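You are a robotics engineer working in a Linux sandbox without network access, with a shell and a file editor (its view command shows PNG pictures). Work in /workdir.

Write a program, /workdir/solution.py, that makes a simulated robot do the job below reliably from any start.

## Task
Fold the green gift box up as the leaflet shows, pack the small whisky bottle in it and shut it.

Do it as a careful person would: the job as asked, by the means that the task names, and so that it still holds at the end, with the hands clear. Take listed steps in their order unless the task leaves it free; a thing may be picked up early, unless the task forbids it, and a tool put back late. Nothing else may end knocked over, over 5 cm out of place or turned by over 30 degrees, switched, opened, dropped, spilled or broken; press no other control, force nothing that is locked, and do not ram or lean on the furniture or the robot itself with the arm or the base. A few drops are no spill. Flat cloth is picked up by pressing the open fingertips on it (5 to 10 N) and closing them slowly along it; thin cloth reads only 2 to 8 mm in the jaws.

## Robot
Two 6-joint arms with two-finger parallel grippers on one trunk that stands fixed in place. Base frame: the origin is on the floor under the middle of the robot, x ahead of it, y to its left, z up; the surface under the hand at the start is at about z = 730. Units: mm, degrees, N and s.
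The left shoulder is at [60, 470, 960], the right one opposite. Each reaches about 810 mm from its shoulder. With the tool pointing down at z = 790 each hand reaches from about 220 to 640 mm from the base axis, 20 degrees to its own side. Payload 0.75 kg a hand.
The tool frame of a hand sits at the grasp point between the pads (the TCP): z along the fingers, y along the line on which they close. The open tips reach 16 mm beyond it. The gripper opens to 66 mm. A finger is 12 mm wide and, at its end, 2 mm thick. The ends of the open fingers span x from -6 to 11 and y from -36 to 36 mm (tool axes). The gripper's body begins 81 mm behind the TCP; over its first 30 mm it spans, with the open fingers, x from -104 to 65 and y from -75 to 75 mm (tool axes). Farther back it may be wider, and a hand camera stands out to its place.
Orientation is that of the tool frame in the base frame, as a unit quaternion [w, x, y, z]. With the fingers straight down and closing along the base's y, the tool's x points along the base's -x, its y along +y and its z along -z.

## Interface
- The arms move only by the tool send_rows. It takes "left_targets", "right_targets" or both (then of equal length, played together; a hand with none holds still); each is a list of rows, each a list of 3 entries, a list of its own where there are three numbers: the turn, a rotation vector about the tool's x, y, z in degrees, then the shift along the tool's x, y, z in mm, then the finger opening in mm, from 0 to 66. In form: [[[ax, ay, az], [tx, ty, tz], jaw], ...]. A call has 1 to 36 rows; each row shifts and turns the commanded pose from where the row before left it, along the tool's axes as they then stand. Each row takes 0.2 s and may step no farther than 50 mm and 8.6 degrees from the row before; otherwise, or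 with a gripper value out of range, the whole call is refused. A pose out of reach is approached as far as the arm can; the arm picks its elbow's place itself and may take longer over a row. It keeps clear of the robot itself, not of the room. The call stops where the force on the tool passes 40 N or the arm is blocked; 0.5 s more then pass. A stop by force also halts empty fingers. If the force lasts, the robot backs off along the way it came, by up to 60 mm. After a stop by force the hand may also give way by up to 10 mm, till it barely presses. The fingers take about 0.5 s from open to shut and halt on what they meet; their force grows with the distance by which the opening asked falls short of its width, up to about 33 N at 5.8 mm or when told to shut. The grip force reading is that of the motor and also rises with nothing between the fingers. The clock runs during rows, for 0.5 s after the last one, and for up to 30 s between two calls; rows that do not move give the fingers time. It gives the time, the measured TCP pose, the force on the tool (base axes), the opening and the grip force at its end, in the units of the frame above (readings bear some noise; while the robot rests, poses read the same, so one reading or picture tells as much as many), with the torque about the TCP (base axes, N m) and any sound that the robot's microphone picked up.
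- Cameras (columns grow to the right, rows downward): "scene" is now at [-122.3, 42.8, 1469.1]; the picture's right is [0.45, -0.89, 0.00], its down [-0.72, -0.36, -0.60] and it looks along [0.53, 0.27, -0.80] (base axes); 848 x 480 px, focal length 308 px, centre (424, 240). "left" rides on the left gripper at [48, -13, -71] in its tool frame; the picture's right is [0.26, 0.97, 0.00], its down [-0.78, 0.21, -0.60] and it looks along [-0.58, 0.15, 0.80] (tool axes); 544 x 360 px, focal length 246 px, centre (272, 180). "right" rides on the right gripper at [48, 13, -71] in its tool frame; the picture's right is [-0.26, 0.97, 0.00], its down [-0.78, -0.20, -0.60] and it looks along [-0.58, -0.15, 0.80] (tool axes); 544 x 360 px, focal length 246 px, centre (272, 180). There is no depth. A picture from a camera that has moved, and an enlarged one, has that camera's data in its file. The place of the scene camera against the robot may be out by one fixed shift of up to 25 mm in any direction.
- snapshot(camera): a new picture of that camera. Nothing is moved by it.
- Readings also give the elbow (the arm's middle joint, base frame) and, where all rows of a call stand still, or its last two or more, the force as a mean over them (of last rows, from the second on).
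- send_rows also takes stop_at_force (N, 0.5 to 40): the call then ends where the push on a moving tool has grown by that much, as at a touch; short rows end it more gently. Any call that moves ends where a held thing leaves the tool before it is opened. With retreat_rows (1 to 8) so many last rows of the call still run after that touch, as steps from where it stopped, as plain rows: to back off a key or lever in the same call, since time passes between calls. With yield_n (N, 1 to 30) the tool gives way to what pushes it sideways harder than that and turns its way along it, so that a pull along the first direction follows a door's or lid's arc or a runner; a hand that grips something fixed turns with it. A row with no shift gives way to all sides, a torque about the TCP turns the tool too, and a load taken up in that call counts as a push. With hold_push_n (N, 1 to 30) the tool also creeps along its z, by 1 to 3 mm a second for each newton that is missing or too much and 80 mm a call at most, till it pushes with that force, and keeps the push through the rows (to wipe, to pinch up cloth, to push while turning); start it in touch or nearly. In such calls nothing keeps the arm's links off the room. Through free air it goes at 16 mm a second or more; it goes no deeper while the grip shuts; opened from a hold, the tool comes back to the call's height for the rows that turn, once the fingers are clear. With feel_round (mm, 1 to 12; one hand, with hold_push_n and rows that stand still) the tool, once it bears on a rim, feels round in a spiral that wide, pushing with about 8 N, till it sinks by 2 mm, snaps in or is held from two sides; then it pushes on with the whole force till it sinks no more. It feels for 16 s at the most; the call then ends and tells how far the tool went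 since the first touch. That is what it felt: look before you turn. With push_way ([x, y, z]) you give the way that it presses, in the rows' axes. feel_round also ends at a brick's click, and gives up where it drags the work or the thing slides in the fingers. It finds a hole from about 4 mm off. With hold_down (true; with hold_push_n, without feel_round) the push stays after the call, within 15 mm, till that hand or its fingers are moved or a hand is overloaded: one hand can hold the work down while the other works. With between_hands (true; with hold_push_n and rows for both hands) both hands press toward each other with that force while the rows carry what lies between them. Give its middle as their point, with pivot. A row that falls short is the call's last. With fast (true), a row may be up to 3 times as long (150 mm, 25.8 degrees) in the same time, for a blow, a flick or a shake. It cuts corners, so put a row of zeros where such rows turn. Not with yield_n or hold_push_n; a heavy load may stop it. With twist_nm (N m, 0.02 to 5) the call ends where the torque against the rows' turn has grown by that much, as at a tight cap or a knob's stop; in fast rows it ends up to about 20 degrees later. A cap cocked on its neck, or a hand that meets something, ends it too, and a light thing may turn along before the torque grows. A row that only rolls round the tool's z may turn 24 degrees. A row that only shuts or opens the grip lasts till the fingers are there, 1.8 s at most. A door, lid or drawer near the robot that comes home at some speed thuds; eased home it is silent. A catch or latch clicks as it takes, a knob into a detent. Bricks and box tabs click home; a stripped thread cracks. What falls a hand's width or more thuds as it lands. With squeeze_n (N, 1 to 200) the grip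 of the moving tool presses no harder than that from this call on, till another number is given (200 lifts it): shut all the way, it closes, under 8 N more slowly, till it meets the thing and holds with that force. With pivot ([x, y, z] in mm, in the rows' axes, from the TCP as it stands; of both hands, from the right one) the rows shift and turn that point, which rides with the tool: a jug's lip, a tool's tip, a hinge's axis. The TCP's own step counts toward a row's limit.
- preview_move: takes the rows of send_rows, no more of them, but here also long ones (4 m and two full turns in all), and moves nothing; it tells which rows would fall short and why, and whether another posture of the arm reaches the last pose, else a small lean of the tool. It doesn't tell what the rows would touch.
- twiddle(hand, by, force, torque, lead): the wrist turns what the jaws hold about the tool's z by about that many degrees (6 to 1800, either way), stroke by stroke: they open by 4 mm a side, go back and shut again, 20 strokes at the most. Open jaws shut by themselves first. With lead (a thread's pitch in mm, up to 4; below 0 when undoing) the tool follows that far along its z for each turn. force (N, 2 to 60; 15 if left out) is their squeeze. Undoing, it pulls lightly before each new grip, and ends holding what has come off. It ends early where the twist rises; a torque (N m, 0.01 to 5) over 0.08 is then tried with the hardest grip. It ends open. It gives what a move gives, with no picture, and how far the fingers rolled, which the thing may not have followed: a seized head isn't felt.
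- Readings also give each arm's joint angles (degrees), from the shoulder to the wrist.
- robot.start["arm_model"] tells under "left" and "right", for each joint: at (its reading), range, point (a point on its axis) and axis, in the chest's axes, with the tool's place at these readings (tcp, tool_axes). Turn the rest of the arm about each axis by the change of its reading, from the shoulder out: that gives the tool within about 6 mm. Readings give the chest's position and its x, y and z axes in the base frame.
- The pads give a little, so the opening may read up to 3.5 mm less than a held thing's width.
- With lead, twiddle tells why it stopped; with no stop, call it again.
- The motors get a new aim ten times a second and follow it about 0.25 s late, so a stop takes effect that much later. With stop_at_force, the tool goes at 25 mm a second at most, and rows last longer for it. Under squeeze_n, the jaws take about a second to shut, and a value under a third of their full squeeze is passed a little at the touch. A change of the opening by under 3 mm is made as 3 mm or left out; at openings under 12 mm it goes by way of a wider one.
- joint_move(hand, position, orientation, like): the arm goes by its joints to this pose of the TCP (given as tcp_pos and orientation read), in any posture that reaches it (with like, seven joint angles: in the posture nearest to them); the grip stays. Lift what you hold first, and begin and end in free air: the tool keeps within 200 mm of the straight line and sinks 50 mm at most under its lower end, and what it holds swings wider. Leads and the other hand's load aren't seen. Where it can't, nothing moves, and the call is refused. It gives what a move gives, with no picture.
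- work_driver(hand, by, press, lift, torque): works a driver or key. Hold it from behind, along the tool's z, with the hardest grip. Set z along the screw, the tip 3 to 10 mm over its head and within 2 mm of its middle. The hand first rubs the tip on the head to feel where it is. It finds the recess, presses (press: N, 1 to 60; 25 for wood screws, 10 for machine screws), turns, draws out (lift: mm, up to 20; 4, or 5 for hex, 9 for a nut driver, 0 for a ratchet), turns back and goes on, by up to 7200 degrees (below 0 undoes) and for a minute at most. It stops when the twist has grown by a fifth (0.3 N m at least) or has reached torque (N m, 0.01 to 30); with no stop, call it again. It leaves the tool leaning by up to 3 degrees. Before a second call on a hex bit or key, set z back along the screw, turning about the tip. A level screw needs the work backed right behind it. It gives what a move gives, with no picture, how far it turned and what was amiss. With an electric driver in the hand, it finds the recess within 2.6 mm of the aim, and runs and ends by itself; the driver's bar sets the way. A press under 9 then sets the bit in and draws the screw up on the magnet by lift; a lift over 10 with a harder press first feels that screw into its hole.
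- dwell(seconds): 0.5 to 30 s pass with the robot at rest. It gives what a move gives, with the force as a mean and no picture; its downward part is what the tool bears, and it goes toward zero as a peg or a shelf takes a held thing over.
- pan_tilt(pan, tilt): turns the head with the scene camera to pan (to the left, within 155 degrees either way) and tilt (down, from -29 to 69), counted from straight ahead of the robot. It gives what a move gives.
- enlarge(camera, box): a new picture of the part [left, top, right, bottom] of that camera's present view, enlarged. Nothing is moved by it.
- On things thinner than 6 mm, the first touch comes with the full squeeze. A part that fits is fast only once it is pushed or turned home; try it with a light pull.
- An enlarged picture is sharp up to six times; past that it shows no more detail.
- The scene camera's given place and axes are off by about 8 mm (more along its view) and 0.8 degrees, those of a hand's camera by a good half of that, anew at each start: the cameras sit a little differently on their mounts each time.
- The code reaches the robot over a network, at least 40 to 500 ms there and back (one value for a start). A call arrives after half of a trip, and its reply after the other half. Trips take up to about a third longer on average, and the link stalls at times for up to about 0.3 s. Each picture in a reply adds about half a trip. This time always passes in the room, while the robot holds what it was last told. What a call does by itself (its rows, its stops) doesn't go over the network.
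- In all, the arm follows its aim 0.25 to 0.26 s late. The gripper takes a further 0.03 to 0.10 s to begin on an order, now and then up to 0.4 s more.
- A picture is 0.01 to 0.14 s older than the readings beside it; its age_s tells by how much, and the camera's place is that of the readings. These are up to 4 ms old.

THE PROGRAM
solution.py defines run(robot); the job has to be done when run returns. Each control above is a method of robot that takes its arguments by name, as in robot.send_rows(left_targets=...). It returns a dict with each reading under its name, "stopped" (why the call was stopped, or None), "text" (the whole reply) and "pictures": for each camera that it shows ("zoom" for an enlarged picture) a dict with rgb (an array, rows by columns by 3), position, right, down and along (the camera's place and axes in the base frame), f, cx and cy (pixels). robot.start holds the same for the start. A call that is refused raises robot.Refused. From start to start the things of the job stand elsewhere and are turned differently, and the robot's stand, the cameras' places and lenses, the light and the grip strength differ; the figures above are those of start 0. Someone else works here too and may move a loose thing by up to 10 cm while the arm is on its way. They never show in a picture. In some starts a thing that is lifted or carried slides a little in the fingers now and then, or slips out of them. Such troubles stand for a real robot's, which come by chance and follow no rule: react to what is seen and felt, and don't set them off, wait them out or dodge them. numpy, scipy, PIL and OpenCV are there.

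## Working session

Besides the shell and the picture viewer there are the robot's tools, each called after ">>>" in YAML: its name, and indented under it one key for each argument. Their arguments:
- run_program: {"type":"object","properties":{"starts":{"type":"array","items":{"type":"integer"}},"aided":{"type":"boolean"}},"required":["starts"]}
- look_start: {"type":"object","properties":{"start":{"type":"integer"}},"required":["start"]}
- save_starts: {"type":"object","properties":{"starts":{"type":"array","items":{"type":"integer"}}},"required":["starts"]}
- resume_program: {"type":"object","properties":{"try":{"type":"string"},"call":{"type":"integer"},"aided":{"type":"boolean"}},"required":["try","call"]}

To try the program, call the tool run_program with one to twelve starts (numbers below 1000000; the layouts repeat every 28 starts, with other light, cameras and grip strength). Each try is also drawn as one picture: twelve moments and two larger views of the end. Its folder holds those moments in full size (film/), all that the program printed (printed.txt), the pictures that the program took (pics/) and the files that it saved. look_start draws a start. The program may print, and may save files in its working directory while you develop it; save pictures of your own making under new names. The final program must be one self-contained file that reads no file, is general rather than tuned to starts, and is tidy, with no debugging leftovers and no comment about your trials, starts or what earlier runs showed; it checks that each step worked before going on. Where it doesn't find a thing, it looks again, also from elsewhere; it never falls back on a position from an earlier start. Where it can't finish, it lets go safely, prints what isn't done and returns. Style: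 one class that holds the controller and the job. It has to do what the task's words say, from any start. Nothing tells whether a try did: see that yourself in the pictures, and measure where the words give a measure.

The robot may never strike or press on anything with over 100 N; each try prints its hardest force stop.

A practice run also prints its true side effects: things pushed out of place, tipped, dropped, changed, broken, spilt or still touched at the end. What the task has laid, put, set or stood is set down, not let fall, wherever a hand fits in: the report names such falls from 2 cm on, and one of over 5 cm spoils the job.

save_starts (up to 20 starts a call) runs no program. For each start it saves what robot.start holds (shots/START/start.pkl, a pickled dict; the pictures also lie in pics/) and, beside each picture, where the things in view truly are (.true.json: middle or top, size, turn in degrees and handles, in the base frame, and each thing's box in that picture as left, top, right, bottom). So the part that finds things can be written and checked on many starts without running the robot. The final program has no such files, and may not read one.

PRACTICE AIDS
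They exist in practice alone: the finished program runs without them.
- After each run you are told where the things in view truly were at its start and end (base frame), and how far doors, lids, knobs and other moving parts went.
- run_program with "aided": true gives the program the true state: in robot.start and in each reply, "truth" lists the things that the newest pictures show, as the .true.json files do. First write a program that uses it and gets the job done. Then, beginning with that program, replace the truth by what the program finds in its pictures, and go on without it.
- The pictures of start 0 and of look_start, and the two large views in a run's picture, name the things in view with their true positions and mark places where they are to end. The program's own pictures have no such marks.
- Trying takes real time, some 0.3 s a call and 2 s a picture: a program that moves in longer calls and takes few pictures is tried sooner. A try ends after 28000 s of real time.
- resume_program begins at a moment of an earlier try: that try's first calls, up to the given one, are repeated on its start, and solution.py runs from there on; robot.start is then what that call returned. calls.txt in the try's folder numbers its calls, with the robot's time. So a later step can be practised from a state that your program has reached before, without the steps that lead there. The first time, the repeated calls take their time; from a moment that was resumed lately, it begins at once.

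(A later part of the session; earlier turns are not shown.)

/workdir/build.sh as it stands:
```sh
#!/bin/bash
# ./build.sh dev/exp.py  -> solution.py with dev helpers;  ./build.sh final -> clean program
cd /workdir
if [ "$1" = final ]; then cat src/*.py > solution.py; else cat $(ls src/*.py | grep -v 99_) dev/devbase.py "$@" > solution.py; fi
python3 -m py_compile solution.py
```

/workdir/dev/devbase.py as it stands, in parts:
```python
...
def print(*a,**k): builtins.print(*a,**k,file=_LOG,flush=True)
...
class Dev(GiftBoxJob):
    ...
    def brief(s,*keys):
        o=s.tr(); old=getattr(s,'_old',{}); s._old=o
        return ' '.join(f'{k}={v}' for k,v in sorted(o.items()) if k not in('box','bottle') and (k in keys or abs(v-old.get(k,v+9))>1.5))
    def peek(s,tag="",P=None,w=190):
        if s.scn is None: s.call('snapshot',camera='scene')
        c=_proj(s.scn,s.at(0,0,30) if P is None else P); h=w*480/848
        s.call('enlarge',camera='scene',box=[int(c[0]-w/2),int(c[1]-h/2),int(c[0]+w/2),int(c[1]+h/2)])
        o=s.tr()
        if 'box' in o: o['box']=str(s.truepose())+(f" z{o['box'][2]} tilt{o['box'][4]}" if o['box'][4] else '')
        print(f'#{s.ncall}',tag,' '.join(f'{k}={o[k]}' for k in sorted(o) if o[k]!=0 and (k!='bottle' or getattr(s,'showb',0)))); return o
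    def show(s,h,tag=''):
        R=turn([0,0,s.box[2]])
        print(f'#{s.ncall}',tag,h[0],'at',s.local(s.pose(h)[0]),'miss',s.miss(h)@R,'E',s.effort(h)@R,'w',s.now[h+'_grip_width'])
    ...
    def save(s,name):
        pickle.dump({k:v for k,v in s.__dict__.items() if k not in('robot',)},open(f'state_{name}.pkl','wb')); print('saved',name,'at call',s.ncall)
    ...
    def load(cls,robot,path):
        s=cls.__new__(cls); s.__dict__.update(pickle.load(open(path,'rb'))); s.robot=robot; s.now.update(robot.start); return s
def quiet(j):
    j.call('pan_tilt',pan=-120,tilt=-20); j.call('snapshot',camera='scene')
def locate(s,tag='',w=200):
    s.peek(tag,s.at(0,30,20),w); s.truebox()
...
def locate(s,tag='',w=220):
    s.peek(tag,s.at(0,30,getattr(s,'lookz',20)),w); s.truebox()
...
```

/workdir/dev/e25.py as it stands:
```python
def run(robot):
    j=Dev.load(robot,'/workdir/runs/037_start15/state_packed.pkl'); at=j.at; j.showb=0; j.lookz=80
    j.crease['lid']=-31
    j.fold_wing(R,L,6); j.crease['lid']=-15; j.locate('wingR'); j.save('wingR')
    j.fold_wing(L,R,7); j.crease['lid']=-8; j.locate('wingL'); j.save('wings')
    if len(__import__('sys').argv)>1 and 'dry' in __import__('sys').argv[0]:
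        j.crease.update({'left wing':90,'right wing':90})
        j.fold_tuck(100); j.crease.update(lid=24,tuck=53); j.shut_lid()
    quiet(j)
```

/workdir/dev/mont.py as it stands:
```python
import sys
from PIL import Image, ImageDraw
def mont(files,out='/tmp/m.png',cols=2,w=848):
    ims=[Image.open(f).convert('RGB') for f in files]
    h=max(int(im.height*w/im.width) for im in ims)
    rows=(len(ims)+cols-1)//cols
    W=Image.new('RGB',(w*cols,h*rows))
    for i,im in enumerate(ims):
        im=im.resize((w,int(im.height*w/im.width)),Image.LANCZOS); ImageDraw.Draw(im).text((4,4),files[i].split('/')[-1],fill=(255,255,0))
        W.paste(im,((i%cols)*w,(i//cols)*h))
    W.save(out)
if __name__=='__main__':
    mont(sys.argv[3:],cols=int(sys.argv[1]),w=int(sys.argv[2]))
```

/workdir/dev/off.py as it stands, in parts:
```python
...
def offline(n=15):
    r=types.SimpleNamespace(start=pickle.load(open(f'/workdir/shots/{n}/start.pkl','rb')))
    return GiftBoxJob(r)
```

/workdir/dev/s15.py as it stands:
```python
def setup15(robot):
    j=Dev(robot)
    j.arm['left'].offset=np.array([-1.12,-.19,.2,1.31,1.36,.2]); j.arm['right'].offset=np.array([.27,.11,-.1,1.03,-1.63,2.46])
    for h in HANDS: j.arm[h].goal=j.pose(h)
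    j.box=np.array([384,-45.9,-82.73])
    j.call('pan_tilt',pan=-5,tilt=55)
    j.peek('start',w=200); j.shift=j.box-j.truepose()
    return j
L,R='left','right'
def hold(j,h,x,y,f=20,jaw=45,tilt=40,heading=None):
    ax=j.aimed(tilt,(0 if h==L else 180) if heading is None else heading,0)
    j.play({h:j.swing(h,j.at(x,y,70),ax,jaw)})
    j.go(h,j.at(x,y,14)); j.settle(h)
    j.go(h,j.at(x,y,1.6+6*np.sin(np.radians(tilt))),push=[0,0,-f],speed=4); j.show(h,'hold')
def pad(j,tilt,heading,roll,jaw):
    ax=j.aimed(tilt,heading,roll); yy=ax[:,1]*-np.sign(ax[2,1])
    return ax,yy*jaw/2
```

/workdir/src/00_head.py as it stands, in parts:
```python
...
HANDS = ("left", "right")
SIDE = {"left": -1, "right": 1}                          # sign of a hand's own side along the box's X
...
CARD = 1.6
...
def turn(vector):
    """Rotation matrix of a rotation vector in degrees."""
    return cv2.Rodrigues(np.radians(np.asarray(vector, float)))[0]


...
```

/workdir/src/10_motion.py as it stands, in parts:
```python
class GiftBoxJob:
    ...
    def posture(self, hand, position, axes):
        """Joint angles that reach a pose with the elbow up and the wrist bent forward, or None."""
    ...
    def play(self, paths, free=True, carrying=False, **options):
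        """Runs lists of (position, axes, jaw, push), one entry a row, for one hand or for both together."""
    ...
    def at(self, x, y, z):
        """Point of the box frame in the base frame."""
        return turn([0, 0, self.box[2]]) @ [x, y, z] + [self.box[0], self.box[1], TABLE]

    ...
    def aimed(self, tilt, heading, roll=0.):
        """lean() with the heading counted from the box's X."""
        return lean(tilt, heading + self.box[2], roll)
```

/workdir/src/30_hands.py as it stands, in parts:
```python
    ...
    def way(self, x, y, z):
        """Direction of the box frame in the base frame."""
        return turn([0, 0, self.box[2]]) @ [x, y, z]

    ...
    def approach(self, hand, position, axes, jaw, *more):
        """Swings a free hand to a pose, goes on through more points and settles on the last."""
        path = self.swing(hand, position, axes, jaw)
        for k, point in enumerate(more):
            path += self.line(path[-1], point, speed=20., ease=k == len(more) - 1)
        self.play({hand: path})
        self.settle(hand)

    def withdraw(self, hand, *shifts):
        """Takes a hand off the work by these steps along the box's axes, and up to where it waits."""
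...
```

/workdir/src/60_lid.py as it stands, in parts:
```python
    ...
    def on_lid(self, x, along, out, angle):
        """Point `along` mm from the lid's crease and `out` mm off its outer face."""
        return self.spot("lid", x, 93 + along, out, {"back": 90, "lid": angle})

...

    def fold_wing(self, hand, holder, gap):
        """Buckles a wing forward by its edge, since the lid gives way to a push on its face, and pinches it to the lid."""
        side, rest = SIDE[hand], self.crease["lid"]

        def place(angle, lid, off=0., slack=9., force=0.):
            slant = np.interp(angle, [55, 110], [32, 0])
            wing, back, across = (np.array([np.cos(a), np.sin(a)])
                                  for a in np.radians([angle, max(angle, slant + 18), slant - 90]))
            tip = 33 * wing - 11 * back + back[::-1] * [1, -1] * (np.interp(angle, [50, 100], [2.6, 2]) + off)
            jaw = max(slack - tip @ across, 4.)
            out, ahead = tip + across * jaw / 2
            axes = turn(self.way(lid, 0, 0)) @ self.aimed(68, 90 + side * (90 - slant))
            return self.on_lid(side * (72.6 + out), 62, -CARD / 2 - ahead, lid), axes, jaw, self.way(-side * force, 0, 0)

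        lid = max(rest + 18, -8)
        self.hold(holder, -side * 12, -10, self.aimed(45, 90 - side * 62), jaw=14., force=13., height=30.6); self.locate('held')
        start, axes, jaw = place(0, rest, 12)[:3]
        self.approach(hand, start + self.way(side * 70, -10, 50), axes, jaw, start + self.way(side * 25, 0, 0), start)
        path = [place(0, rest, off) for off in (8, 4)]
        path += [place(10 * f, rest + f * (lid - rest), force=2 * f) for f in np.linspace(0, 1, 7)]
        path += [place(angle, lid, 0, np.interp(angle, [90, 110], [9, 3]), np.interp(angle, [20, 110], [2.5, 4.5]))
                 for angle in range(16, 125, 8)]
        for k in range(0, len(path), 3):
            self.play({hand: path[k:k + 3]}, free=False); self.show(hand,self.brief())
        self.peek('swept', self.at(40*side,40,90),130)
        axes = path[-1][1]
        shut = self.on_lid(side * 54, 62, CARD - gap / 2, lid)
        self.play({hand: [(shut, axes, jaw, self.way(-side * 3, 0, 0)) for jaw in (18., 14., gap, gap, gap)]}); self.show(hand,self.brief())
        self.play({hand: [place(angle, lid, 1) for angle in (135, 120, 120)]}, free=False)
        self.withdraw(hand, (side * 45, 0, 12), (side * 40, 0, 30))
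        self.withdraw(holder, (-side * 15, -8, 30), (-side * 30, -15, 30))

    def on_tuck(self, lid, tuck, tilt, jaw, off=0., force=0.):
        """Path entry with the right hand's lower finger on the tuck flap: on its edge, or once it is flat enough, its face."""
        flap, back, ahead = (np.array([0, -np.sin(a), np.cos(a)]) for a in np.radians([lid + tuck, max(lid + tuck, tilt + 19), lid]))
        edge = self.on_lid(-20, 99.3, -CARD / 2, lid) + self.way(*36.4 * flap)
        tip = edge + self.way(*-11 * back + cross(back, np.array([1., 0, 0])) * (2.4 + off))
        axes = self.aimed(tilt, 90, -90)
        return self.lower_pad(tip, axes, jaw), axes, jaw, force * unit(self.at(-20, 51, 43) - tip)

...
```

```bash
cd /workdir && cat dev/dry.py dev/hand.py dev/off.py dev/blank.py dev/t7.py; ls runs; ls runs/037_start15 runs/037_start15/pics | head -60
```

```text
# dry run of solution.py on a kinematic mock; reports clearances.  usage: dry.py [start | runs/xxx/state_y.pkl]
import sys,os,pickle,json,glob,numpy as np,builtins
from scipy.spatial.transform import Rotation as Rot
arg=sys.argv[1] if len(sys.argv)>1 else '15'
os.makedirs('/tmp/dry',exist_ok=True); src=open('/workdir/solution.py').read()
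arg=os.path.abspath(arg) if not arg.isdigit() else arg
os.chdir('/tmp/dry'); G={'__name__':'sol'}; exec(compile(src,'solution.py','exec'),G)
sys.path.insert(0,'/workdir/dev'); from hand import *
class Mock:
    class Refused(Exception): pass
    def __init__(s):
        if arg.isdigit():
            s.start=pickle.load(open(f'/workdir/shots/{arg}/start.pkl','rb')); s.start['truth']=json.load(open(glob.glob(f'/workdir/shots/{arg}/pics/*scene.true.json')[0]))['things']; s.off={}
        else:
            st=pickle.load(open(arg,'rb')); s.start=dict(st['now']); s.start['pictures']={'scene':st['scn']}
        s.r=dict(s.start); s.n=0; s.t=0; s.pic=s.start['pictures']['scene']
        s.k=G['GiftBoxJob'].__new__(G['GiftBoxJob']); G['GiftBoxJob'].__init__(s.k,s)
        if not arg.isdigit():
            for h in s.k.arm: s.k.arm[h].sent=st['arm'][h].sent
        s.cmd={h:[a.sent[0]-16*a.sent[1][:,2],a.sent[1]] for h,a in s.k.arm.items()}; s.q={h:a.q for h,a in s.k.arm.items()}; s.jaw={h:s.r[h+'_grip_width'] for h in s.q}
    def rep(s,**k):
        s.n+=1; return {**s.r,'stopped':None,'text':'','pictures':{},**k}
    def send_rows(s,**a):
        nr=max(len(v) for k,v in a.items() if k.endswith('targets')); assert nr<=36; w={}
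        for i in range(nr):
            B={}
            for h in s.q:
                p,R=s.cmd[h]
                if h+'_targets' in a:
                    r=a[h+'_targets'][i]; assert np.linalg.norm(r[0])<=8.6 and np.linalg.norm(r[1])<=50 and 0<=r[2]<=66
                    p=p+R@r[1]; R=R@Rot.from_rotvec(np.radians(r[0])).as_matrix(); s.cmd[h]=[p,R]; s.jaw[h]=r[2]
                    s.q[h],m=s.k.solve(h,p+16*R[:,2],R,s.q[h]); w['reach '+h]=min(w.get('reach '+h,9),5-m if m>1 else 9)
                    x=Rot.from_matrix(R).as_quat(); q=s.q[h]
                    s.r.update({h+'_tcp_pos':p.tolist(),h+'_orientation':[x[3],*x[:3]],h+'_grip_width':r[2],h+'_joint angles':[*q[:2],0,*q[2:]]})
                tip=p+16*R[:,2]; tip[2]=max(tip[2],730)
                B[h]=(tip,R,s.jaw[h],s.k.chain(h,s.q[h])[2])
            job=G.get('JOB')
            if job is not None and getattr(job,'crease',None):
                pl=G['fold'](job.crease); P=[]
                for n in ('lid','tuck','left wing','right wing'):
                    o=np.array(G['PANELS'][n][2],float); o=np.concatenate([np.linspace(u,v,8) for u,v in zip(o,np.roll(o,1,0))]); o=np.concatenate([o.mean(0)+(o-o.mean(0))*f for f in (1,.8,.6,.4,.2)])
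                    P.append(np.c_[o,0*o[:,0]]@pl[n][0].T+pl[n][1])
                P=np.concatenate(P)@G['turn']([0,0,job.box[2]]).T+job.at(0,0,0)
                for h,(tip,R,jaw,_) in B.items(): w['lid '+h]=min(w.get('lid '+h,99),cKDTree(P).query(BODY[h]@R.T+tip)[0].min()-4)
            for h in B: w['sing '+h]=min(w.get('sing '+h,99),abs(s.q[h][4]))
            for k,v in clearances(B).items(): w[k]=min(w.get(k,999),v)
        s.t+=nr*.2+.6
        bad={k:round(float(v)) for k,v in w.items() if v<8}
        if bad: builtins.print('call',s.n+1,bad)
        return s.rep()
    def snapshot(s,camera): return s.rep(pictures={camera:s.pic})
    def enlarge(s,camera,box): return s.rep(pictures={'zoom':s.pic})
    def pan_tilt(s,**k): return s.rep()
    def dwell(s,**k): return s.rep()
G['Dev'].truebox=lambda s:None
_pk=G['Dev'].peek
G['Dev'].peek=lambda s,*a,**k:{**_pk(s,*a,**k),'F':90}
_row=G['GiftBoxJob'].row
def row(s,h,position,axes,jaw,push):
    G['JOB']=s; a=s.arm[h]; a.bias=a.bias*0; a.band=a.band*0; return _row(s,h,position,axes,jaw,push*0+1e-9*push)
G['GiftBoxJob'].row=row
m=Mock(); G['run'](m); print('dry ok: calls',m.n,'time',round(m.t))
import numpy as np
from scipy.spatial import cKDTree
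def _box(x0,x1,y0,y1,z0,z1,st=9):
    g=[np.linspace(a,b,int(np.ceil((b-a)/st))+1) for a,b in((x0,x1),(y0,y1),(z0,z1))]; P=np.stack(np.meshgrid(*g),-1).reshape(-1,3)
    return P[((P==[x0,y0,z0])|(P==[x1,y1,z1])).any(1)]
BODY={h:np.r_[_box(-32,32,-75,75,-125,-97),_box(-35,30,-35,35,-216,-125),_box(32,65,s*13-15,s*13+15,-125,-85),_box(-104,-35,-22,22,-158,-112)] for h,s in(('left',-1),('right',1))}
def fingers(jaw,d0=0):
    P=[]
    for d in np.arange(d0,98,5.):
        w=min(6+d*.345,30); t=min(1.8+d*.345,26)
        for x in np.linspace(-w,w,int(w/4)+2):
            for y in(0,t): P+=[(x,jaw/2+y,-d),(x,-jaw/2-y,-d)]
    return np.array(P)
def cloud(h,tip,R,jaw,d0=0): return np.r_[fingers(jaw,d0),BODY[h]]@R.T+tip
def clearances(B):
    o={};C={}
    for h,(tip,R,jaw,pts) in B.items():
        C[h]=cloud(h,tip,R,jaw); b=BODY[h]@R.T+tip
        o['table '+h]=b[:,2].min()-730
        c=C[h]; o['plate '+h]=np.hypot(np.maximum(c[:,0]-187,0),np.maximum(np.maximum(c[:,2]-835,0),0)).min()
        o['tees '+h]=np.hypot(np.maximum(c[:,1]+TEE,0),np.maximum(c[:,2]-785,0)).min()
    o['hands']=cKDTree(C['left']).query(C['right'],distance_upper_bound=60)[0].min()
    return o
TEE=315
# offline access to the controller
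import pickle,glob,types,numpy as np
exec(''.join(open(f).read() for f in sorted(glob.glob('/workdir/src/*.py')) if '99_' not in f))
np.set_printoptions(precision=1,suppress=True,linewidth=200)
def offline(n=15):
    r=types.SimpleNamespace(start=pickle.load(open(f'/workdir/shots/{n}/start.pkl','rb')))
    return GiftBoxJob(r)
HALF=np.array([(0,-81.4),(7.8,-84.6),(11,-92.4),(78.4,-92.4),(78.4,-91),(100.5,-89.5),(124.5,-75),(124.5,-56),(121,-52.5),(122.8,-51),(122.8,-48.5),(167,-45.5),
 (167,45.5),(122.8,48.5),(122.8,51),(121,52.5),(124.5,56),(124.5,75),(100.5,89.5),(78.4,91),(78.4,93),(72.6,93),(72.6,95),(81,98),(90.5,108),(105.3,135.5),(105.3,175.5),(72.6,187),(72.6,192.3),(67.8,192.3),(67.8,206),(65.5,216),(57,225.5),(46,228.7),(0,228.7)])
def outline(half=HALF,step=4.,minlen=8):
    P=np.r_[half,(half*[-1,1])[-2:0:-1]]; pts=[];nrm=[];idx=[]
    for i,(a,b) in enumerate(zip(P,np.roll(P,-1,0))):
        L=np.linalg.norm(b-a)
        if L<minlen: continue
        n=int(L/step); t=(np.arange(n)+.5)/n; t=t[(t*L>1.5)&((1-t)*L>1.5)]
        pts+=list(a+t[:,None]*(b-a)); nrm+=[np.array([(b-a)[1],-(b-a)[0]])/L]*len(t); idx+=[i]*len(t)
    return np.array(pts),np.array(nrm),np.array(idx)
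def greenness(rgb):
    f=cv2.GaussianBlur(rgb.astype('f4'),(0,0),.7)
    return (f[...,1]-f[...,0])/(f[...,1]+f[...,0]+8),f.max(-1)
def bil(im,uv): 
    return cv2.remap(im,(uv[...,0]-.5).astype('f4'),(uv[...,1]-.5).astype('f4'),cv2.INTER_LINEAR,borderValue=float('nan'))
def campose(p):
    U,_,V=np.linalg.svd(np.c_[p['right'],p['down'],p['along']]); return np.array(p['position'],float),U@V
def prj(c,R,p,P):
    d=(P-c)@R; return d[...,:2]/np.maximum(d[...,2:],5)*p['f']+[p['cx'],p['cy']]
def edges(g,v,uv,n,w):
    t=np.arange(-w-3,w+3.01,.5); S=uv[:,None]+n[:,None]*t[:,None]
    G=bil(g,S);V=bil(v,S)
    ins,out=G[:,:-12],G[:,12:]
    cross=(G[:,5:-7]>0)&(G[:,6:-6]<=0)&(ins>.06)&(out<-.03)&(V[:,12:]>.7*V[:,:-12])
    cost=np.where(cross,np.abs(t[6:-6]),1e9); k=cost.argmin(1); i=np.arange(len(k)); ok=cost[i,k]<1e8
    # refine on the steepest step
    a,b=G[i,k+5],G[i,k+6]
    return t[k+5]+.5*a/np.maximum(a-b,1e-6),ok
def pnp(p,box,half=HALF):
    from scipy.optimize import least_squares
    pts,nrm,idx=outline(half); y=np.radians(box[2]); Rb=np.array([[np.cos(y),-np.sin(y)],[np.sin(y),np.cos(y)]])
    W=lambda a:np.c_[a@Rb.T+box[:2],np.full(len(a),731.)]
    P,P2=W(pts),W(pts+nrm*.5); g,v=greenness(p['rgb']); c0,R0=campose(p); x=np.zeros(6)
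    f=lambda x,P:prj(c0+x[:3],Rot.from_rotvec(np.radians(x[3:])).as_matrix()@R0,p,P)
    for w in(30,30,20,12,6,3,3):
        uv=f(x,P); T=f(x,W(pts+np.c_[-nrm[:,1],nrm[:,0]]*.5))-uv; n=np.c_[T[:,1],-T[:,0]]; n/=np.linalg.norm(n,axis=1)[:,None]+1e-9
        n*=np.sign(((f(x,P2)-uv)*n).sum(1))[:,None]
        d,ok=edges(g,v,uv,n,w)
        tg=(uv+n*d[:,None])[ok]
        r=least_squares(lambda x:np.r_[((f(x,P[ok])-tg)*n[ok]).sum(1),x/[30,30,30,10,10,10]*w/3],x,loss='cauchy',f_scale=w/5); x=r.x
    res=r.fun[:-6]; cov=np.linalg.inv(r.jac.T@r.jac)
    return c0+x[:3],Rot.from_rotvec(np.radians(x[3:])).as_matrix()@R0,dict(n=ok.sum(),rms=np.median(np.abs(res)),sd=np.sqrt(np.diag(cov)),uv=f(x,P),ok=ok,tg=tg,idx=idx,pts=pts,nrm=nrm,x=x,res=res,n2=n)
import sys
from scipy.optimize import least_squares
for f in('lib0','kin','blank'): exec(open(f'dev/{f}.py').read().split('_LOG')[0])
np.set_printoptions(precision=2)
for run in sys.argv[1:]:
    D=pickle.load(open(f'/tmp/{run}.pkl','rb')); V=D['views']
    As={h:Arm(D['start']['arm_model'][h],np.array(D['start']['chest position'])) for h in('left','right')}
    for v in V:
        h=v['h'];A=As[h]; v['p']=np.array(v['read'][h+'_tcp_pos']); v['Rt']=quat2R(v['read'][h+'_orientation'])
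        v['q']=A.ik(v['p'],v['Rt'],np.array(v['read'][h+'_joint angles'])[A.J])[0]; c,R=campose(v['pic']); v['mc']=v['Rt'].T@(c-v['p']); v['mR']=v['Rt'].T@R
    def res(x):
        out=[]; y=np.radians(x[26]); Rb=np.array([[np.cos(y),-np.sin(y)],[np.sin(y),np.cos(y)]])
        for v in V:
            o=x[:12] if v['h']=='left' else x[12:24]; p,Rt,_,_=As[v['h']].chain(v['q']+o[:6]); i=v['info']
            c=p+Rt@(v['mc']+o[6:9]); Rc=Rt@Rot.from_rotvec(np.radians(o[9:])).as_matrix()@v['mR']
            P=np.c_[(i['pts']+i['nrm']*x[28])[i['ok']]@Rb.T+x[24:26],np.full(i['n'],731+x[27])]
            out.append(((prj(c,Rc,v['pic'],P)-i['tg'])*i['n2'][i['ok']]).sum(1)*.3)
        return np.r_[np.concatenate(out),x[:24]/np.tile([1,1,1,2,2,2,4,4,4,.4,.4,.4],2)]
    r=least_squares(res,np.r_[np.zeros(24),382,-50,-83,0,0],loss='soft_l1',f_scale=.2)
    print(run,'\n',r.x[:12].round(2).tolist(),'\n',r.x[12:24].round(2).tolist(),'\n',r.x[24:],np.median(abs(r.fun))/.3)
003_start1
004_start1
005_start15
005_start43
006_start15
006_start43
007_start15
008_start15
009_start15
010_start15
011_start15
012_start15
013_start15
014_start15
015_start15
016_start15
017_start15
018_start15
019_start15
020_start15
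021_start15
022_start15
023_start15
024_start15
025_start15
026_start15
027_start15
028_start15
029_start15
030_start15
031_start15
032_start15
033_start15
034_start15
035_start15
036_start15
037_start15
038_start15
runs/037_start15:
calls.txt
film
film.png
log.txt
pics
printed.txt
solution.py
state_opened.pkl
state_packed.pkl

runs/037_start15/pics:
370_zoom.json
370_zoom.png
383_zoom.json
383_zoom.png
390_zoom.json
390_zoom.png
404_zoom.json
404_zoom.png
410_zoom.json
410_zoom.png
412_zoom.json
412_zoom.png
417_zoom.json
417_zoom.png
419_scene.json
419_scene.png
```

```bash
cd /workdir && cat runs/037_start15/log.txt | tr -s ' ' | cut -c1-300 | tail -30; python3 dev/mont.py 2 760 runs/037_start15/pics/404_zoom.png runs/037_start15/pics/417_zoom.png; ls -la /tmp/m.png
```

```text
#324 open B=86 F=90 bottle=(499.0, 257.0, 744.0, 28.0, 90) box=[425. -1. -85.3] ebL=89 efL=89 iL=90 iR=90 lid=-61 oL=89 oR=89 tL=89 tR=89 wR=2.6
#324 r at [48.8 96.9 69.5] miss [-5.2 -4.9 2.7] F [ 2.7 -8.5 4.7] w 0.0
#331 opened bottle=(499.0, 257.0, 744.0, 28.0, 90) box=[424.8 -0.8 -85.8] ebL=89 efL=89 iL=90 iR=90 oL=89 oR=89 tL=89 tR=89 wL=0.2 wR=2.6
saved opened at call 331
#337 l at [-263.6 90.6 5.1] miss [-0.4 -0.5 0.1] F [-0.5 -0.7 1.5] w 65.9
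#338 l at [-262.8 90.4 4.6] miss [ 0.4 -0.7 -0.4] F [3.4 5.5 0.2] w 56.6
#344 over B=89 F=90 bottle=(423.0, 2.0, 802.0, 5.0, 90) box=[424.9 -0.9 -85.8] ebL=89 efL=89 iL=90 iR=90 lid=-31 oL=89 oR=89 tL=89 tR=89 wL=0.2 wR=2.6
#344 l at [-14.6 -3.2 60.9] miss [-0.6 -1.2 -5.7] F [14.4 8.6 -4.2] w 56.6
#350 near B=89 F=90 bottle=(423.0, 3.0, 753.0, 5.0, 90) box=[424.9 -0.9 -85.8] ebL=89 efL=89 iL=90 iR=90 lid=-31 oL=89 oR=89 tL=89 tR=89 wL=0.2 wR=2.6
#350 l at [-14.7 -2.3 13.1] miss [-0.7 -0.3 -1.5] F [12.8 8.3 -5.6] w 56.6
#352 down B=89 F=90 bottle=(426.0, 1.0, 746.0, 5.0, 90) box=[424.9 -0.9 -85.8] ebL=89 efL=89 iL=90 iR=90 lid=-31 oL=89 oR=89 tL=89 tR=89 wL=0.2 wR=2.6
#352 l at [-13.8 0. 5.6] miss [0.2 2. 1. ] F [-1.8 -1.8 4.9] w 56.6
#356 packed bottle=(425.0, 2.0, 746.0, 5.0, 90) box=[424. 0.3 -85.7] ebL=89 efL=89 iL=90 iR=90 oL=89 oR=89 tL=89 tR=89 wL=0.2 wR=2.6
saved packed at call 356
-rw-r--r-- 1 agent agent 745993 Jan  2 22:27 /tmp/m.png
```

View /tmp/m.png

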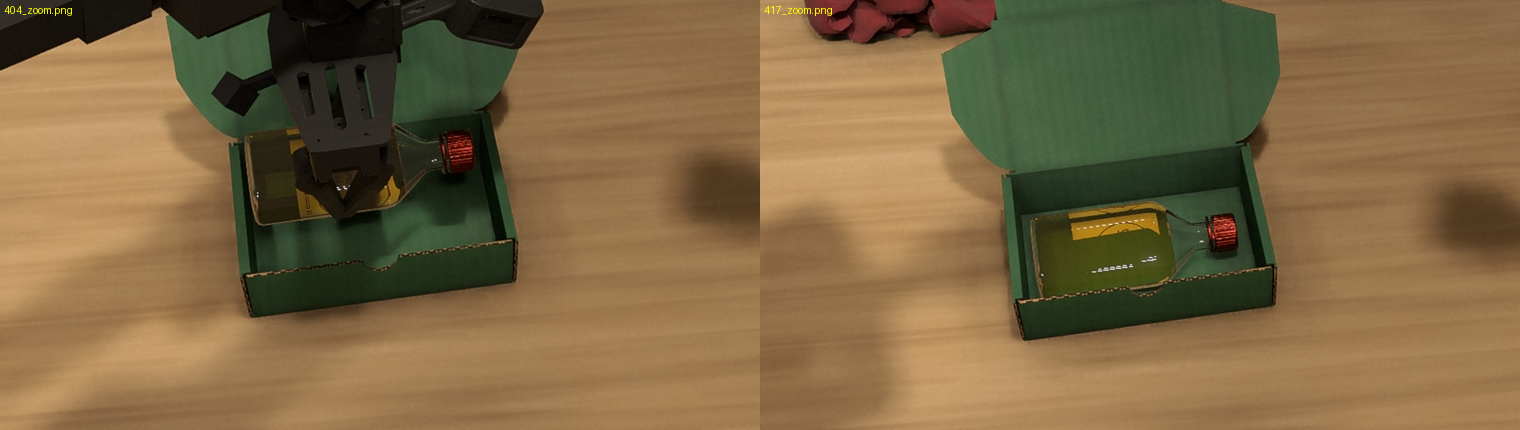

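```bash
cd /workdir && sed -i 's/self.aimed(45, 90 - side \* 62), jaw=14., force=13., height=30.6/self.aimed(33, 90 - side * 62), jaw=14., force=13., height=30.6/' src/60_lid.py && ./build.sh dev/s15.py dev/e25.py && python3 dev/dry.py runs/037_start15/state_packed.pkl
```

```text
call 56 {'lid left': 4}
call 57 {'lid left': 3}
call 59 {'lid left': 4}
call 60 {'lid left': 4}
call 61 {'lid left': 4}
call 62 {'lid left': 4}
call 63 {'lid left': 4}
call 64 {'lid left': 4}
call 66 {'lid left': 4}
call 68 {'lid left': 4}
call 70 {'lid left': 4}
call 72 {'lid left': 4}
call 73 {'lid left': 4}
call 74 {'lid left': 8}
dry ok: calls 77 time 123
```

>>> resume_program:
  try: "037_start15"
  call: 356
  aided: true

```text
start 15: the program crashed; ended at 721 s after 38 calls; force stops 0; side effects: gift bottle is still touched; gift box left dust is still touched; picture: runs/039_start15/film.png
truly, at the start (base frame, mm): green gift box middle [382.0, -50.0, 731.0], turned -83.0 degrees; small whisky bottle middle [469.0, 257.0, 796.0], turned 32.0 degrees; green gift box inside top [386.0, -50.0, 732.0], turned -83.0 degrees; green gift box front wall middle [311.0, -58.0, 731.0], turned to 0.0 degrees (shut 90.0, open 0.0); green gift box right front ear middle [324.0, -158.0, 731.0], turned to -0.0 degrees (shut 90.0, open 0.0); green gift box right outer wall middle [394.0, -152.0, 731.0], turned to -0.0 degrees (shut 90.0, open 0.0); green gift box right wall top middle [397.0, -175.0, 731.0], turned to 0.0 degrees (shut 90.0, open 0.0); green gift box left inner wall middle [366.0, 97.0, 731.0], turned to 0.0 degrees (shut 90.0, open 0.0); green gift box right inner wall middle [399.0, -197.0, 731.0], turned to 0.0 degrees (shut 90.0, open 0.0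); green gift box back wall middle [454.0, -42.0, 731.0], turned to -0.0 degrees (shut 90.0, open 0.0); green gift box left wall top middle [368.0, 74.0, 731.0], turned to 0.0 degrees (shut 90.0, open 0.0); green gift box left front ear middle [301.0, 41.0, 731.0], turned to -0.0 degrees (shut 90.0, open 0.0); green gift box right back ear middle [464.0, -142.0, 731.0], turned to 0.0 degrees (shut 90.0, open 0.0); green gift box left outer wall middle [371.0, 51.0, 731.0], turned to -0.0 degrees (shut 90.0, open 0.0); end post middle [496.0, 405.0, 753.0], turned 90.0 degrees; green gift box left back ear middle [441.0, 57.0, 731.0], turned to 0.0 degrees (shut 90.0, open 0.0)
truly, at the end (base frame, mm): green gift box middle [432.0, 5.0, 731.0], turned -80.0 degrees; small whisky bottle middle [435.0, 3.0, 747.0], turned 12.0 degrees; green gift box inside top [436.0, 6.0, 732.0], turned -80.0 degrees; green gift box left lid wing middle [468.0, 100.0, 825.0], turned to 4.2 degrees (shut 90.0, open 0.0); green gift box front wall middle [381.0, -4.0, 752.0], turned to 89.5 degrees (shut 90.0, open 0.0); green gift box right wall top middle [445.0, -72.0, 773.0], turned to 89.2 degrees (shut 90.0, open 0.0); green gift box right inner wall middle [445.0, -70.0, 753.0], turned to 89.8 degrees (shut 90.0, open 0.0); green gift box right front ear middle [416.0, -77.0, 751.0], turned to 89.4 degrees (shut 90.0, open 0.0); green gift box right outer wall middle [446.0, -75.0, 752.0], turned to 89.3 degrees (shut 90.0, open 0.0); green gift box back wall middle [482.0, 14.0, 752.0], turned to 90.6 degrees (shut 90.0, open 0.0); green gift box lid middle [484.0, 15.0, 823.0], turned to -3.9 degrees (shut 90.0, open 0.0); green gift box left wall top middle [418.0, 83.0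, 773.0], turned to 89.1 degrees (shut 90.0, open 0.0); green gift box right lid wing middle [492.0, -71.0, 826.0], turned to 31.8 degrees (shut 90.0, open 0.0); green gift box left inner wall middle [418.0, 80.0, 753.0], turned to 89.9 degrees (shut 90.0, open 0.0); green gift box left front ear middle [389.0, 77.0, 751.0], turned to 89.4 degrees (shut 90.0, open 0.0); green gift box left outer wall middle [417.0, 85.0, 752.0], turned to 89.3 degrees (shut 90.0, open 0.0)
truly, parts that move: green gift box front wall turns from 90 (shut) to 0 (open) degrees: 0 at the start, 0 to 89.5 on the way, 89.5 at the end; green gift box right front ear turns from 90 (shut) to 0 (open) degrees: -0 at the start, -0 to 89.4 on the way, 89.4 at the end; green gift box right outer wall turns from 90 (shut) to 0 (open) degrees: -0 at the start, -0 to 89.3 on the way, 89.3 at the end; green gift box right wall top turns from 90 (shut) to 0 (open) degrees: 0 at the start, 0 to 89.2 on the way, 89.2 at the end; green gift box left inner wall turns from 90 (shut) to 0 (open) degrees: 0 at the start, 0 to 89.9 on the way, 89.9 at the end; green gift box right inner wall turns from 90 (shut) to 0 (open) degrees: 0 at the start, 0 to 89.8 on the way, 89.8 at the end; green gift box back wall turns from 90 (shut) to 0 (open) degrees: -0 at the start, -0 to 91.7 on the way, 90.6 at the end; green gift box left wall top turns from 90 (shut) to 0 (open) degrees: 0 at the start, 0 to 89.1 on the way, 89.1 at the end
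Traceback (most recent call last):
  File "solution.py", line 754, in run
    j.fold_wing(L,R,7); j.crease['lid']=-8; j.locate('wingL'); j.save('wings')
    ~~~~~~~~~~~^^^^^^^
  File "solution.py", line 612, in fold_wing
    self.play({hand: path[k:k + 3]}, free=False); self.show(hand,self.brief())
    ~~~~~~~~~^^^^^^^^^^^^^^^^^^^^^^^^^^^^^^^^^^^
  File "solution.py", line 221, in play
    rows[hand] += self.row(hand, *path[k])
                  ~~~~~~~~^^^^^^^^^^^^^^^^
  File "solution.py", line 195, in row
    raise Failed(f"the {hand} hand cannot reach {np.round(position)}")
<run_path>.Failed: the left hand cannot reach [467. 119. 835.]
```

```bash
cd /workdir && ./lf 60 250 && ./mz 6 3 520
```

```text
#360 held box=[424.1 0.3 -85.6] lid=-31 wR=2.6
#366 lid=-31 tuck=0.0 wR=2.6 r at [103. 95. 89.2] miss [ 1.4 2. -0.6] E [ 0.7 -1.4 0.9] w 3.8
#367 lid=-21 wR=7.9 r at [103.3 82.2 98.2] miss [ 1.9 2.1 -0.1] E [-0.7 -1.1 0.5] w 3.8
#368 lid=-13 wR=17 r at [102.4 68. 104.2] miss [1.4 2.3 0.9] E [-1.3 -1.5 0.3] w 3.8
#369 wR=55 r at [ 89.3 51.9 108.8] miss [-7.3 -2.1 3.8] E [ 1.4 -2.9 0.6] w 3.8
#370 lid=-9.8 wR=72 r at [ 86.1 46.6 108.3] miss [-5. -3. 2.7] E [-2.7 0.8 -1.1] w 16.0
#371 lid=-23 wR=76 r at [ 74.7 45.9 111.2] miss [-8.1 -5.6 5.9] E [-3.3 1.9 -2.6] w 27.5
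#372 lid=-14 wR=42 r at [ 71.5 52.7 110. ] miss [1.4 1.5 4.6] E [-6.2 1.2 -2.4] w 26.9
#373 r at [ 69.8 57.6 109.6] miss [6.5 6.4 4.2] E [-7.3 0.4 -2.2] w 23.7
#374 swept box=[426.3 1.6 -84. ] lid=-14 wR=42
#375 lid=1.1 wR=15 r at [ 51.5 59.3 109.5] miss [-2.5 0.3 5.3] E [-2.8 0.2 -1.7] w 6.4
#382 wingR box=[431.5 5.2 -79.7] wR=32
saved wingR at call 382
#388 held box=[431.6 5. -79.8] lid=-12 wR=32
#393 lid=-12 wR=32 l at [-101.2 77. 99. ] miss [ 0.4 -1.4 -0.7] E [ 0.5 0.7 -0.1] w 3.5
#394 lid=-4.0 wL=4.2 l at [-100.9 67.4 104.6] miss [0.6 1. 1.1] E [-0.7 -1.4 0.6] w 3.2
```

View /tmp/m.png

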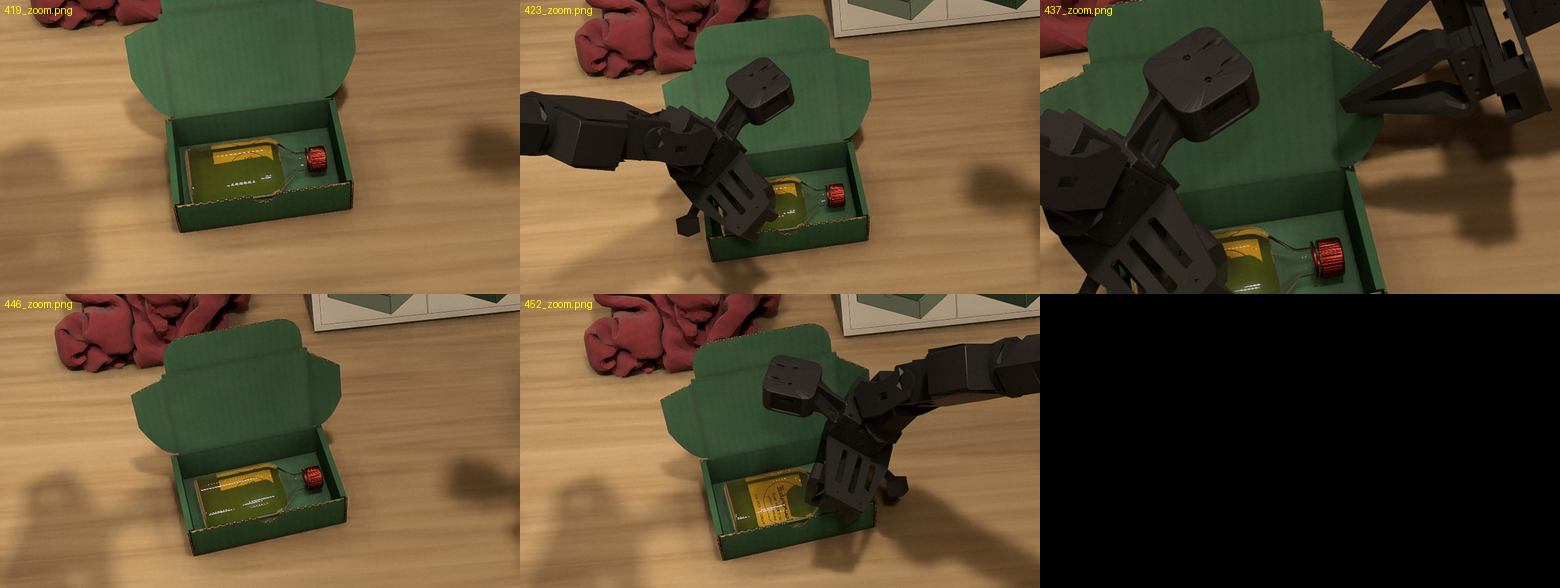

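```bash
cd /workdir
cat > /tmp/t.py <<'E'
exec(open('/workdir/dev/off.py').read())
j=offline(); print(j.arm['left'].limits.T)
for box in ([431,5,-79.8],[410,0,-90]):
  j.box=np.array(box,float)
  for hand in HANDS:
    side=SIDE[hand]
    for lid in(-31,-10,10):
      for tilt,slant in((68,32),(55,32),(45,32),(68,0),(55,0),(45,0),(55,-15)):
        axes = turn(j.way(lid, 0, 0)) @ j.aimed(tilt, 90 + side * (90 - slant))
        q=j.posture(hand,j.on_lid(side*90,62,-10,lid),axes)
        print(box[2],hand,lid,tilt,slant,q)
E
python3 /tmp/t.py | grep -v right | head -44
```

```text
[[-175. -104.    2. -175. -105. -175.]
 [ 175.   70.  178.  175.  126.  175.]]
-79.8 left -31 68 32 [ 30.3  32.2 107.1 107.7  28.2 -98.4]
-79.8 left -31 55 32 [ 29.5  33.2  96.9  65.2  32.3 -57.4]
-79.8 left -31 45 32 [ 29.4  36.2  86.9  45.6  43.2 -38.3]
-79.8 left -31 68 0 [  20.1   47.    90.5   90.3   63.9 -101.6]
-79.8 left -31 55 0 [ 21.1  46.5  82.   72.   63.8 -84.9]
-79.8 left -31 45 0 [ 22.6  47.9  73.4  58.8  67.7 -72.7]
-79.8 left -31 55 -15 [ 19.5  55.6  68.2  70.3  78.8 -89.6]
-79.8 left -10 68 32 [  36.9   30.3  118.1  155.2   33.  -156.2]
-79.8 left -10 55 32 [  36.8   27.3  111.5  118.6   15.5 -120.1]
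-79.8 left -10 45 32 [ 36.9  27.3 104.3  53.8  16.4 -55.5]
-79.8 left -10 68 0 [  23.5   39.6  102.8   99.8   55.  -129. ]
-79.8 left -10 55 0 [  25.5   36.1   98.2   80.    47.2 -109.2]
-79.8 left -10 45 0 [ 27.6  35.3  92.8  61.6  46.  -90.9]
-79.8 left -10 55 -15 [  23.    42.9   86.3   70.2   62.  -109.5]
-79.8 left 10 68 32 None
-79.8 left 10 55 32 None
-79.8 left 10 45 32 [  45.4   25.6  116.3 -162.8   13.2  155.4]
-79.8 left 10 68 0 [  27.7   35.9  112.8  116.1   50.3 -160.6]
-79.8 left 10 55 0 [  31.1   30.2  111.3  103.3   34.4 -145. ]
-79.8 left 10 45 0 [  34.1   27.8  108.    80.6   25.2 -120.4]
-79.8 left 10 55 -15 [  27.7   33.9  101.4   78.7   44.8 -132.5]
-90 left -31 68 32 [ 29.2  35.3 100.6  91.9  35.1 -89.7]
-90 left -31 55 32 [ 29.4  37.   89.6  59.7  41.1 -58.4]
-90 left -31 45 32 [ 30.   40.4  78.9  43.5  51.7 -42.7]
-90 left -31 68 0 [ 21.1  52.2  78.7  81.3  70.9 -95. ]
-90 left -31 55 0 [ 22.6  52.6  69.2  65.5  72.9 -81.1]
-90 left -31 45 0 [ 24.3  54.6  59.6  54.3  77.8 -71. ]
-90 left -31 55 -15 [ 21.6  63.8  50.9  65.7  88.7 -83.8]
-90 left -10 68 32 [  34.    32.   114.2  133.7   35.3 -143.7]
-90 left -10 55 32 [  34.7   29.3  107.5   96.9   22.7 -106.7]
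-90 left -10 45 32 [ 35.6  29.5 100.3  55.7  24.6 -65.5]
-90 left -10 68 0 [  23.4   43.7   93.6   88.4   61.3 -122.4]
-90 left -10 55 0 [  25.6   40.5   89.4   71.3   55.6 -106. ]
-90 left -10 45 0 [ 27.9  39.5  84.4  56.4  55.  -91.7]
-90 left -10 55 -15 [  24.    48.3   75.2   63.7   71.  -106.9]
-90 left 10 68 32 None
-90 left 10 55 32 None
-90 left 10 45 32 [  42.3   26.1  115.4  151.6   13.6 -168.5]
-90 left 10 68 0 [  26.1   38.9  105.6  101.6   55.1 -153.1]
-90 left 10 55 0 [  29.5   33.2  105.2   89.2   41.6 -138.6]
-90 left 10 45 0 [  32.7   30.4  103.    71.8   33.8 -119.7]
-90 left 10 55 -15 [  27.4   37.7   93.7   69.9   53.2 -130.3]
```

```bash
cd /workdir && python3 - <<'E'
import re
s=open('src/60_lid.py').read()
a=s.index("    def fold_wing"); b=s.index("    def on_tuck")
new='''    def fold_wing(self, hand, holder, gap):
        """Buckles a wing forward by its edge, since the lid gives way to a push on its face, and pinches it to the lid."""
        side, rest = SIDE[hand], self.crease["lid"]

        def place(angle, ahead=0., off=0., force=0.):
            """Path entry for the wing at `angle` and the lid `ahead` of its rest."""
            slant = np.interp(angle, [45, 100], [30, -5])
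            wing, back, across = (np.array([np.cos(a), np.sin(a)])
                                  for a in np.radians([angle, max(angle, slant + 18), slant - 90]))
            tip = 33 * wing - 13 * back + back[::-1] * [1, -1] * (np.interp(angle, [50, 100], [2.6, 2]) + off)
            jaw = max(np.interp(angle, [90, 110], [10, 4]) - tip @ across, 4.)
            out, forward = tip + across * jaw / 2
            axes = turn(self.way(min(rest, -22), 0, 0)) @ self.aimed(66, 90 + side * (90 - slant))
            position = self.on_lid(side * (72.6 + out), 60, -CARD / 2 - forward, rest + ahead)
            return position, axes, jaw, self.way(-side * force, 0, 0)

        self.hold(holder, -side * 12, -10, self.aimed(33, 90 - side * 62), jaw=14., force=13., height=30.6); self.locate('held')
        start, axes, jaw = place(0, 0, 12)[:3]
        self.approach(hand, start + self.way(side * 70, -10, 50), axes, jaw, start + self.way(side * 25, 0, 0), start)
        path = [place(0, 0, off) for off in (8, 4)] + [place(12 * f, 16 * f, force=f) for f in np.linspace(0, 1, 7)]
        path += [place(angle, np.interp(angle, [25, 70], [14, 0]), 0, np.interp(angle, [30, 110], [1, 3.5]))
                 for angle in range(20, 130, 8)]
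        for k in range(0, len(path), 3):
            self.play({hand: path[k:k + 3]}, free=False); self.show(hand,self.brief())
        self.peek('swept', self.at(40*side,40,90),130)
        axes = path[-1][1]
        shut = self.on_lid(side * 54, 60, CARD - gap / 2, rest)
        self.play({hand: [(shut, axes, jaw, self.way(-side * 2, 0, 0)) for jaw in (18., 14., gap, gap, gap)]}); self.show(hand,self.brief())
        self.peek('pinched', self.at(40*side,40,90),130)
        self.play({hand: [place(angle, 0, 1) for angle in (135, 120, 120)]}, free=False)
        self.withdraw(hand, (side * 45, 0, 12), (side * 40, 0, 30))
        self.withdraw(holder, (-side * 15, -8, 30), (-side * 30, -15, 30))

'''
open('src/60_lid.py','w').write(s[:a]+new+s[b:])
E
cat > dev/e25.py <<'E'
def run(robot):
    j=Dev.load(robot,'/workdir/runs/037_start15/state_packed.pkl'); at=j.at; j.showb=0; j.lookz=80
    j.crease['lid']=-31
    j.fold_wing(R,L,6); j.crease['lid']=-28; j.locate('wingR'); j.save('wingR')
    j.fold_wing(L,R,7); j.locate('wingL'); j.save('wings')
    quiet(j)
E
./build.sh dev/s15.py dev/e25.py && python3 dev/dry.py runs/037_start15/state_packed.pkl
```

```text
dry ok: calls 44 time 65
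```

>>> resume_program:
  try: "037_start15"
  call: 356
  aided: true

```text
start 15: the program ran to its end; ended at 753 s after 59 calls; force stops 0; side effects: none; picture: runs/040_start15/film.png
truly, at the start (base frame, mm): green gift box middle [382.0, -50.0, 731.0], turned -83.0 degrees; small whisky bottle middle [469.0, 257.0, 796.0], turned 32.0 degrees; green gift box inside top [386.0, -50.0, 732.0], turned -83.0 degrees; green gift box front wall middle [311.0, -58.0, 731.0], turned to 0.0 degrees (shut 90.0, open 0.0); green gift box right front ear middle [324.0, -158.0, 731.0], turned to -0.0 degrees (shut 90.0, open 0.0); green gift box right outer wall middle [394.0, -152.0, 731.0], turned to -0.0 degrees (shut 90.0, open 0.0); green gift box right wall top middle [397.0, -175.0, 731.0], turned to 0.0 degrees (shut 90.0, open 0.0); green gift box left inner wall middle [366.0, 97.0, 731.0], turned to 0.0 degrees (shut 90.0, open 0.0); green gift box right inner wall middle [399.0, -197.0, 731.0], turned to 0.0 degrees (shut 90.0, open 0.0); green gift box back wall middle [454.0, -42.0, 731.0], turned to -0.0 degrees (shut 90.0, open 0.0); green gift box left wall top middle [368.0, 74.0, 731.0], turned to 0.0 degrees (shut 90.0, open 0.0); green gift box left front ear middle [301.0, 41.0, 731.0], turned to -0.0 degrees (shut 90.0, open 0.0); green gift box right back ear middle [464.0, -142.0, 731.0], turned to 0.0 degrees (shut 90.0, open 0.0); green gift box left outer wall middle [371.0, 51.0, 731.0], turned to -0.0 degrees (shut 90.0, open 0.0); end post middle [496.0, 405.0, 753.0], turned 90.0 degrees; green gift box left back ear middle [441.0, 57.0, 731.0], turned to 0.0 degrees (shut 90.0, open 0.0)
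truly, at the end (base frame, mm): green gift box middle [426.0, 0.0, 731.0], turned -86.0 degrees; small whisky bottle middle [431.0, -1.0, 746.0], turned 7.0 degrees; green gift box inside top [430.0, 1.0, 732.0], turned -86.0 degrees; green gift box left lid wing middle [469.0, 89.0, 826.0], turned to 31.5 degrees (shut 90.0, open 0.0); green gift box right lid wing middle [482.0, -82.0, 826.0], turned to 23.1 degrees (shut 90.0, open 0.0); green gift box left wall top middle [420.0, 79.0, 773.0], turned to 89.1 degrees (shut 90.0, open 0.0); green gift box right wall top middle [431.0, -78.0, 773.0], turned to 89.2 degrees (shut 90.0, open 0.0); green gift box left outer wall middle [420.0, 81.0, 752.0], turned to 89.3 degrees (shut 90.0, open 0.0); green gift box left inner wall middle [421.0, 76.0, 753.0], turned to 89.9 degrees (shut 90.0, open 0.0); green gift box right outer wall middle [431.0, -81.0, 752.0], turned to 89.3 degrees (shut 90.0, open 0.0); green gift box right inner wall middle [431.0, -75.0, 753.0], turned to 89.8 degrees (shut 90.0, open 0.0); green gift box tuck flap middle [490.0, 5.0, 890.0], turned to 0.0 degrees (shut 90.0, open 0.0); folded red t-shirt middle [452.0, -464.0, 759.0], turned -89.0 degrees; green gift box lid middle [482.0, 4.0, 822.0], turned to -7.3 degrees (shut 90.0, open 0.0); folded red t-shirt middle [469.0, -459.0, 739.0], turned -91.0 degrees; green gift box front wall middle [375.0, -3.0, 752.0], turned to 89.5 degrees (shut 90.0, open 0.0)
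truly, parts that move: green gift box front wall turns from 90 (shut) to 0 (open) degrees: 0 at the start, 0 to 89.5 on the way, 89.5 at the end; green gift box right front ear turns from 90 (shut) to 0 (open) degrees: -0 at the start, -0 to -0 on the way, -0 at the end; green gift box right outer wall turns from 90 (shut) to 0 (open) degrees: -0 at the start, -0 to 89.3 on the way, 89.3 at the end; green gift box right wall top turns from 90 (shut) to 0 (open) degrees: 0 at the start, 0 to 89.2 on the way, 89.2 at the end; green gift box left inner wall turns from 90 (shut) to 0 (open) degrees: 0 at the start, 0 to 89.9 on the way, 89.9 at the end; green gift box right inner wall turns from 90 (shut) to 0 (open) degrees: 0 at the start, 0 to 89.8 on the way, 89.8 at the end; green gift box back wall turns from 90 (shut) to 0 (open) degrees: -0 at the start, -0 to 91.4 on the way, 90.7 at the end; green gift box left wall top turns from 90 (shut) to 0 (open) degrees: 0 at the start, 0 to 89.1 on the way, 89.1 at the end
```

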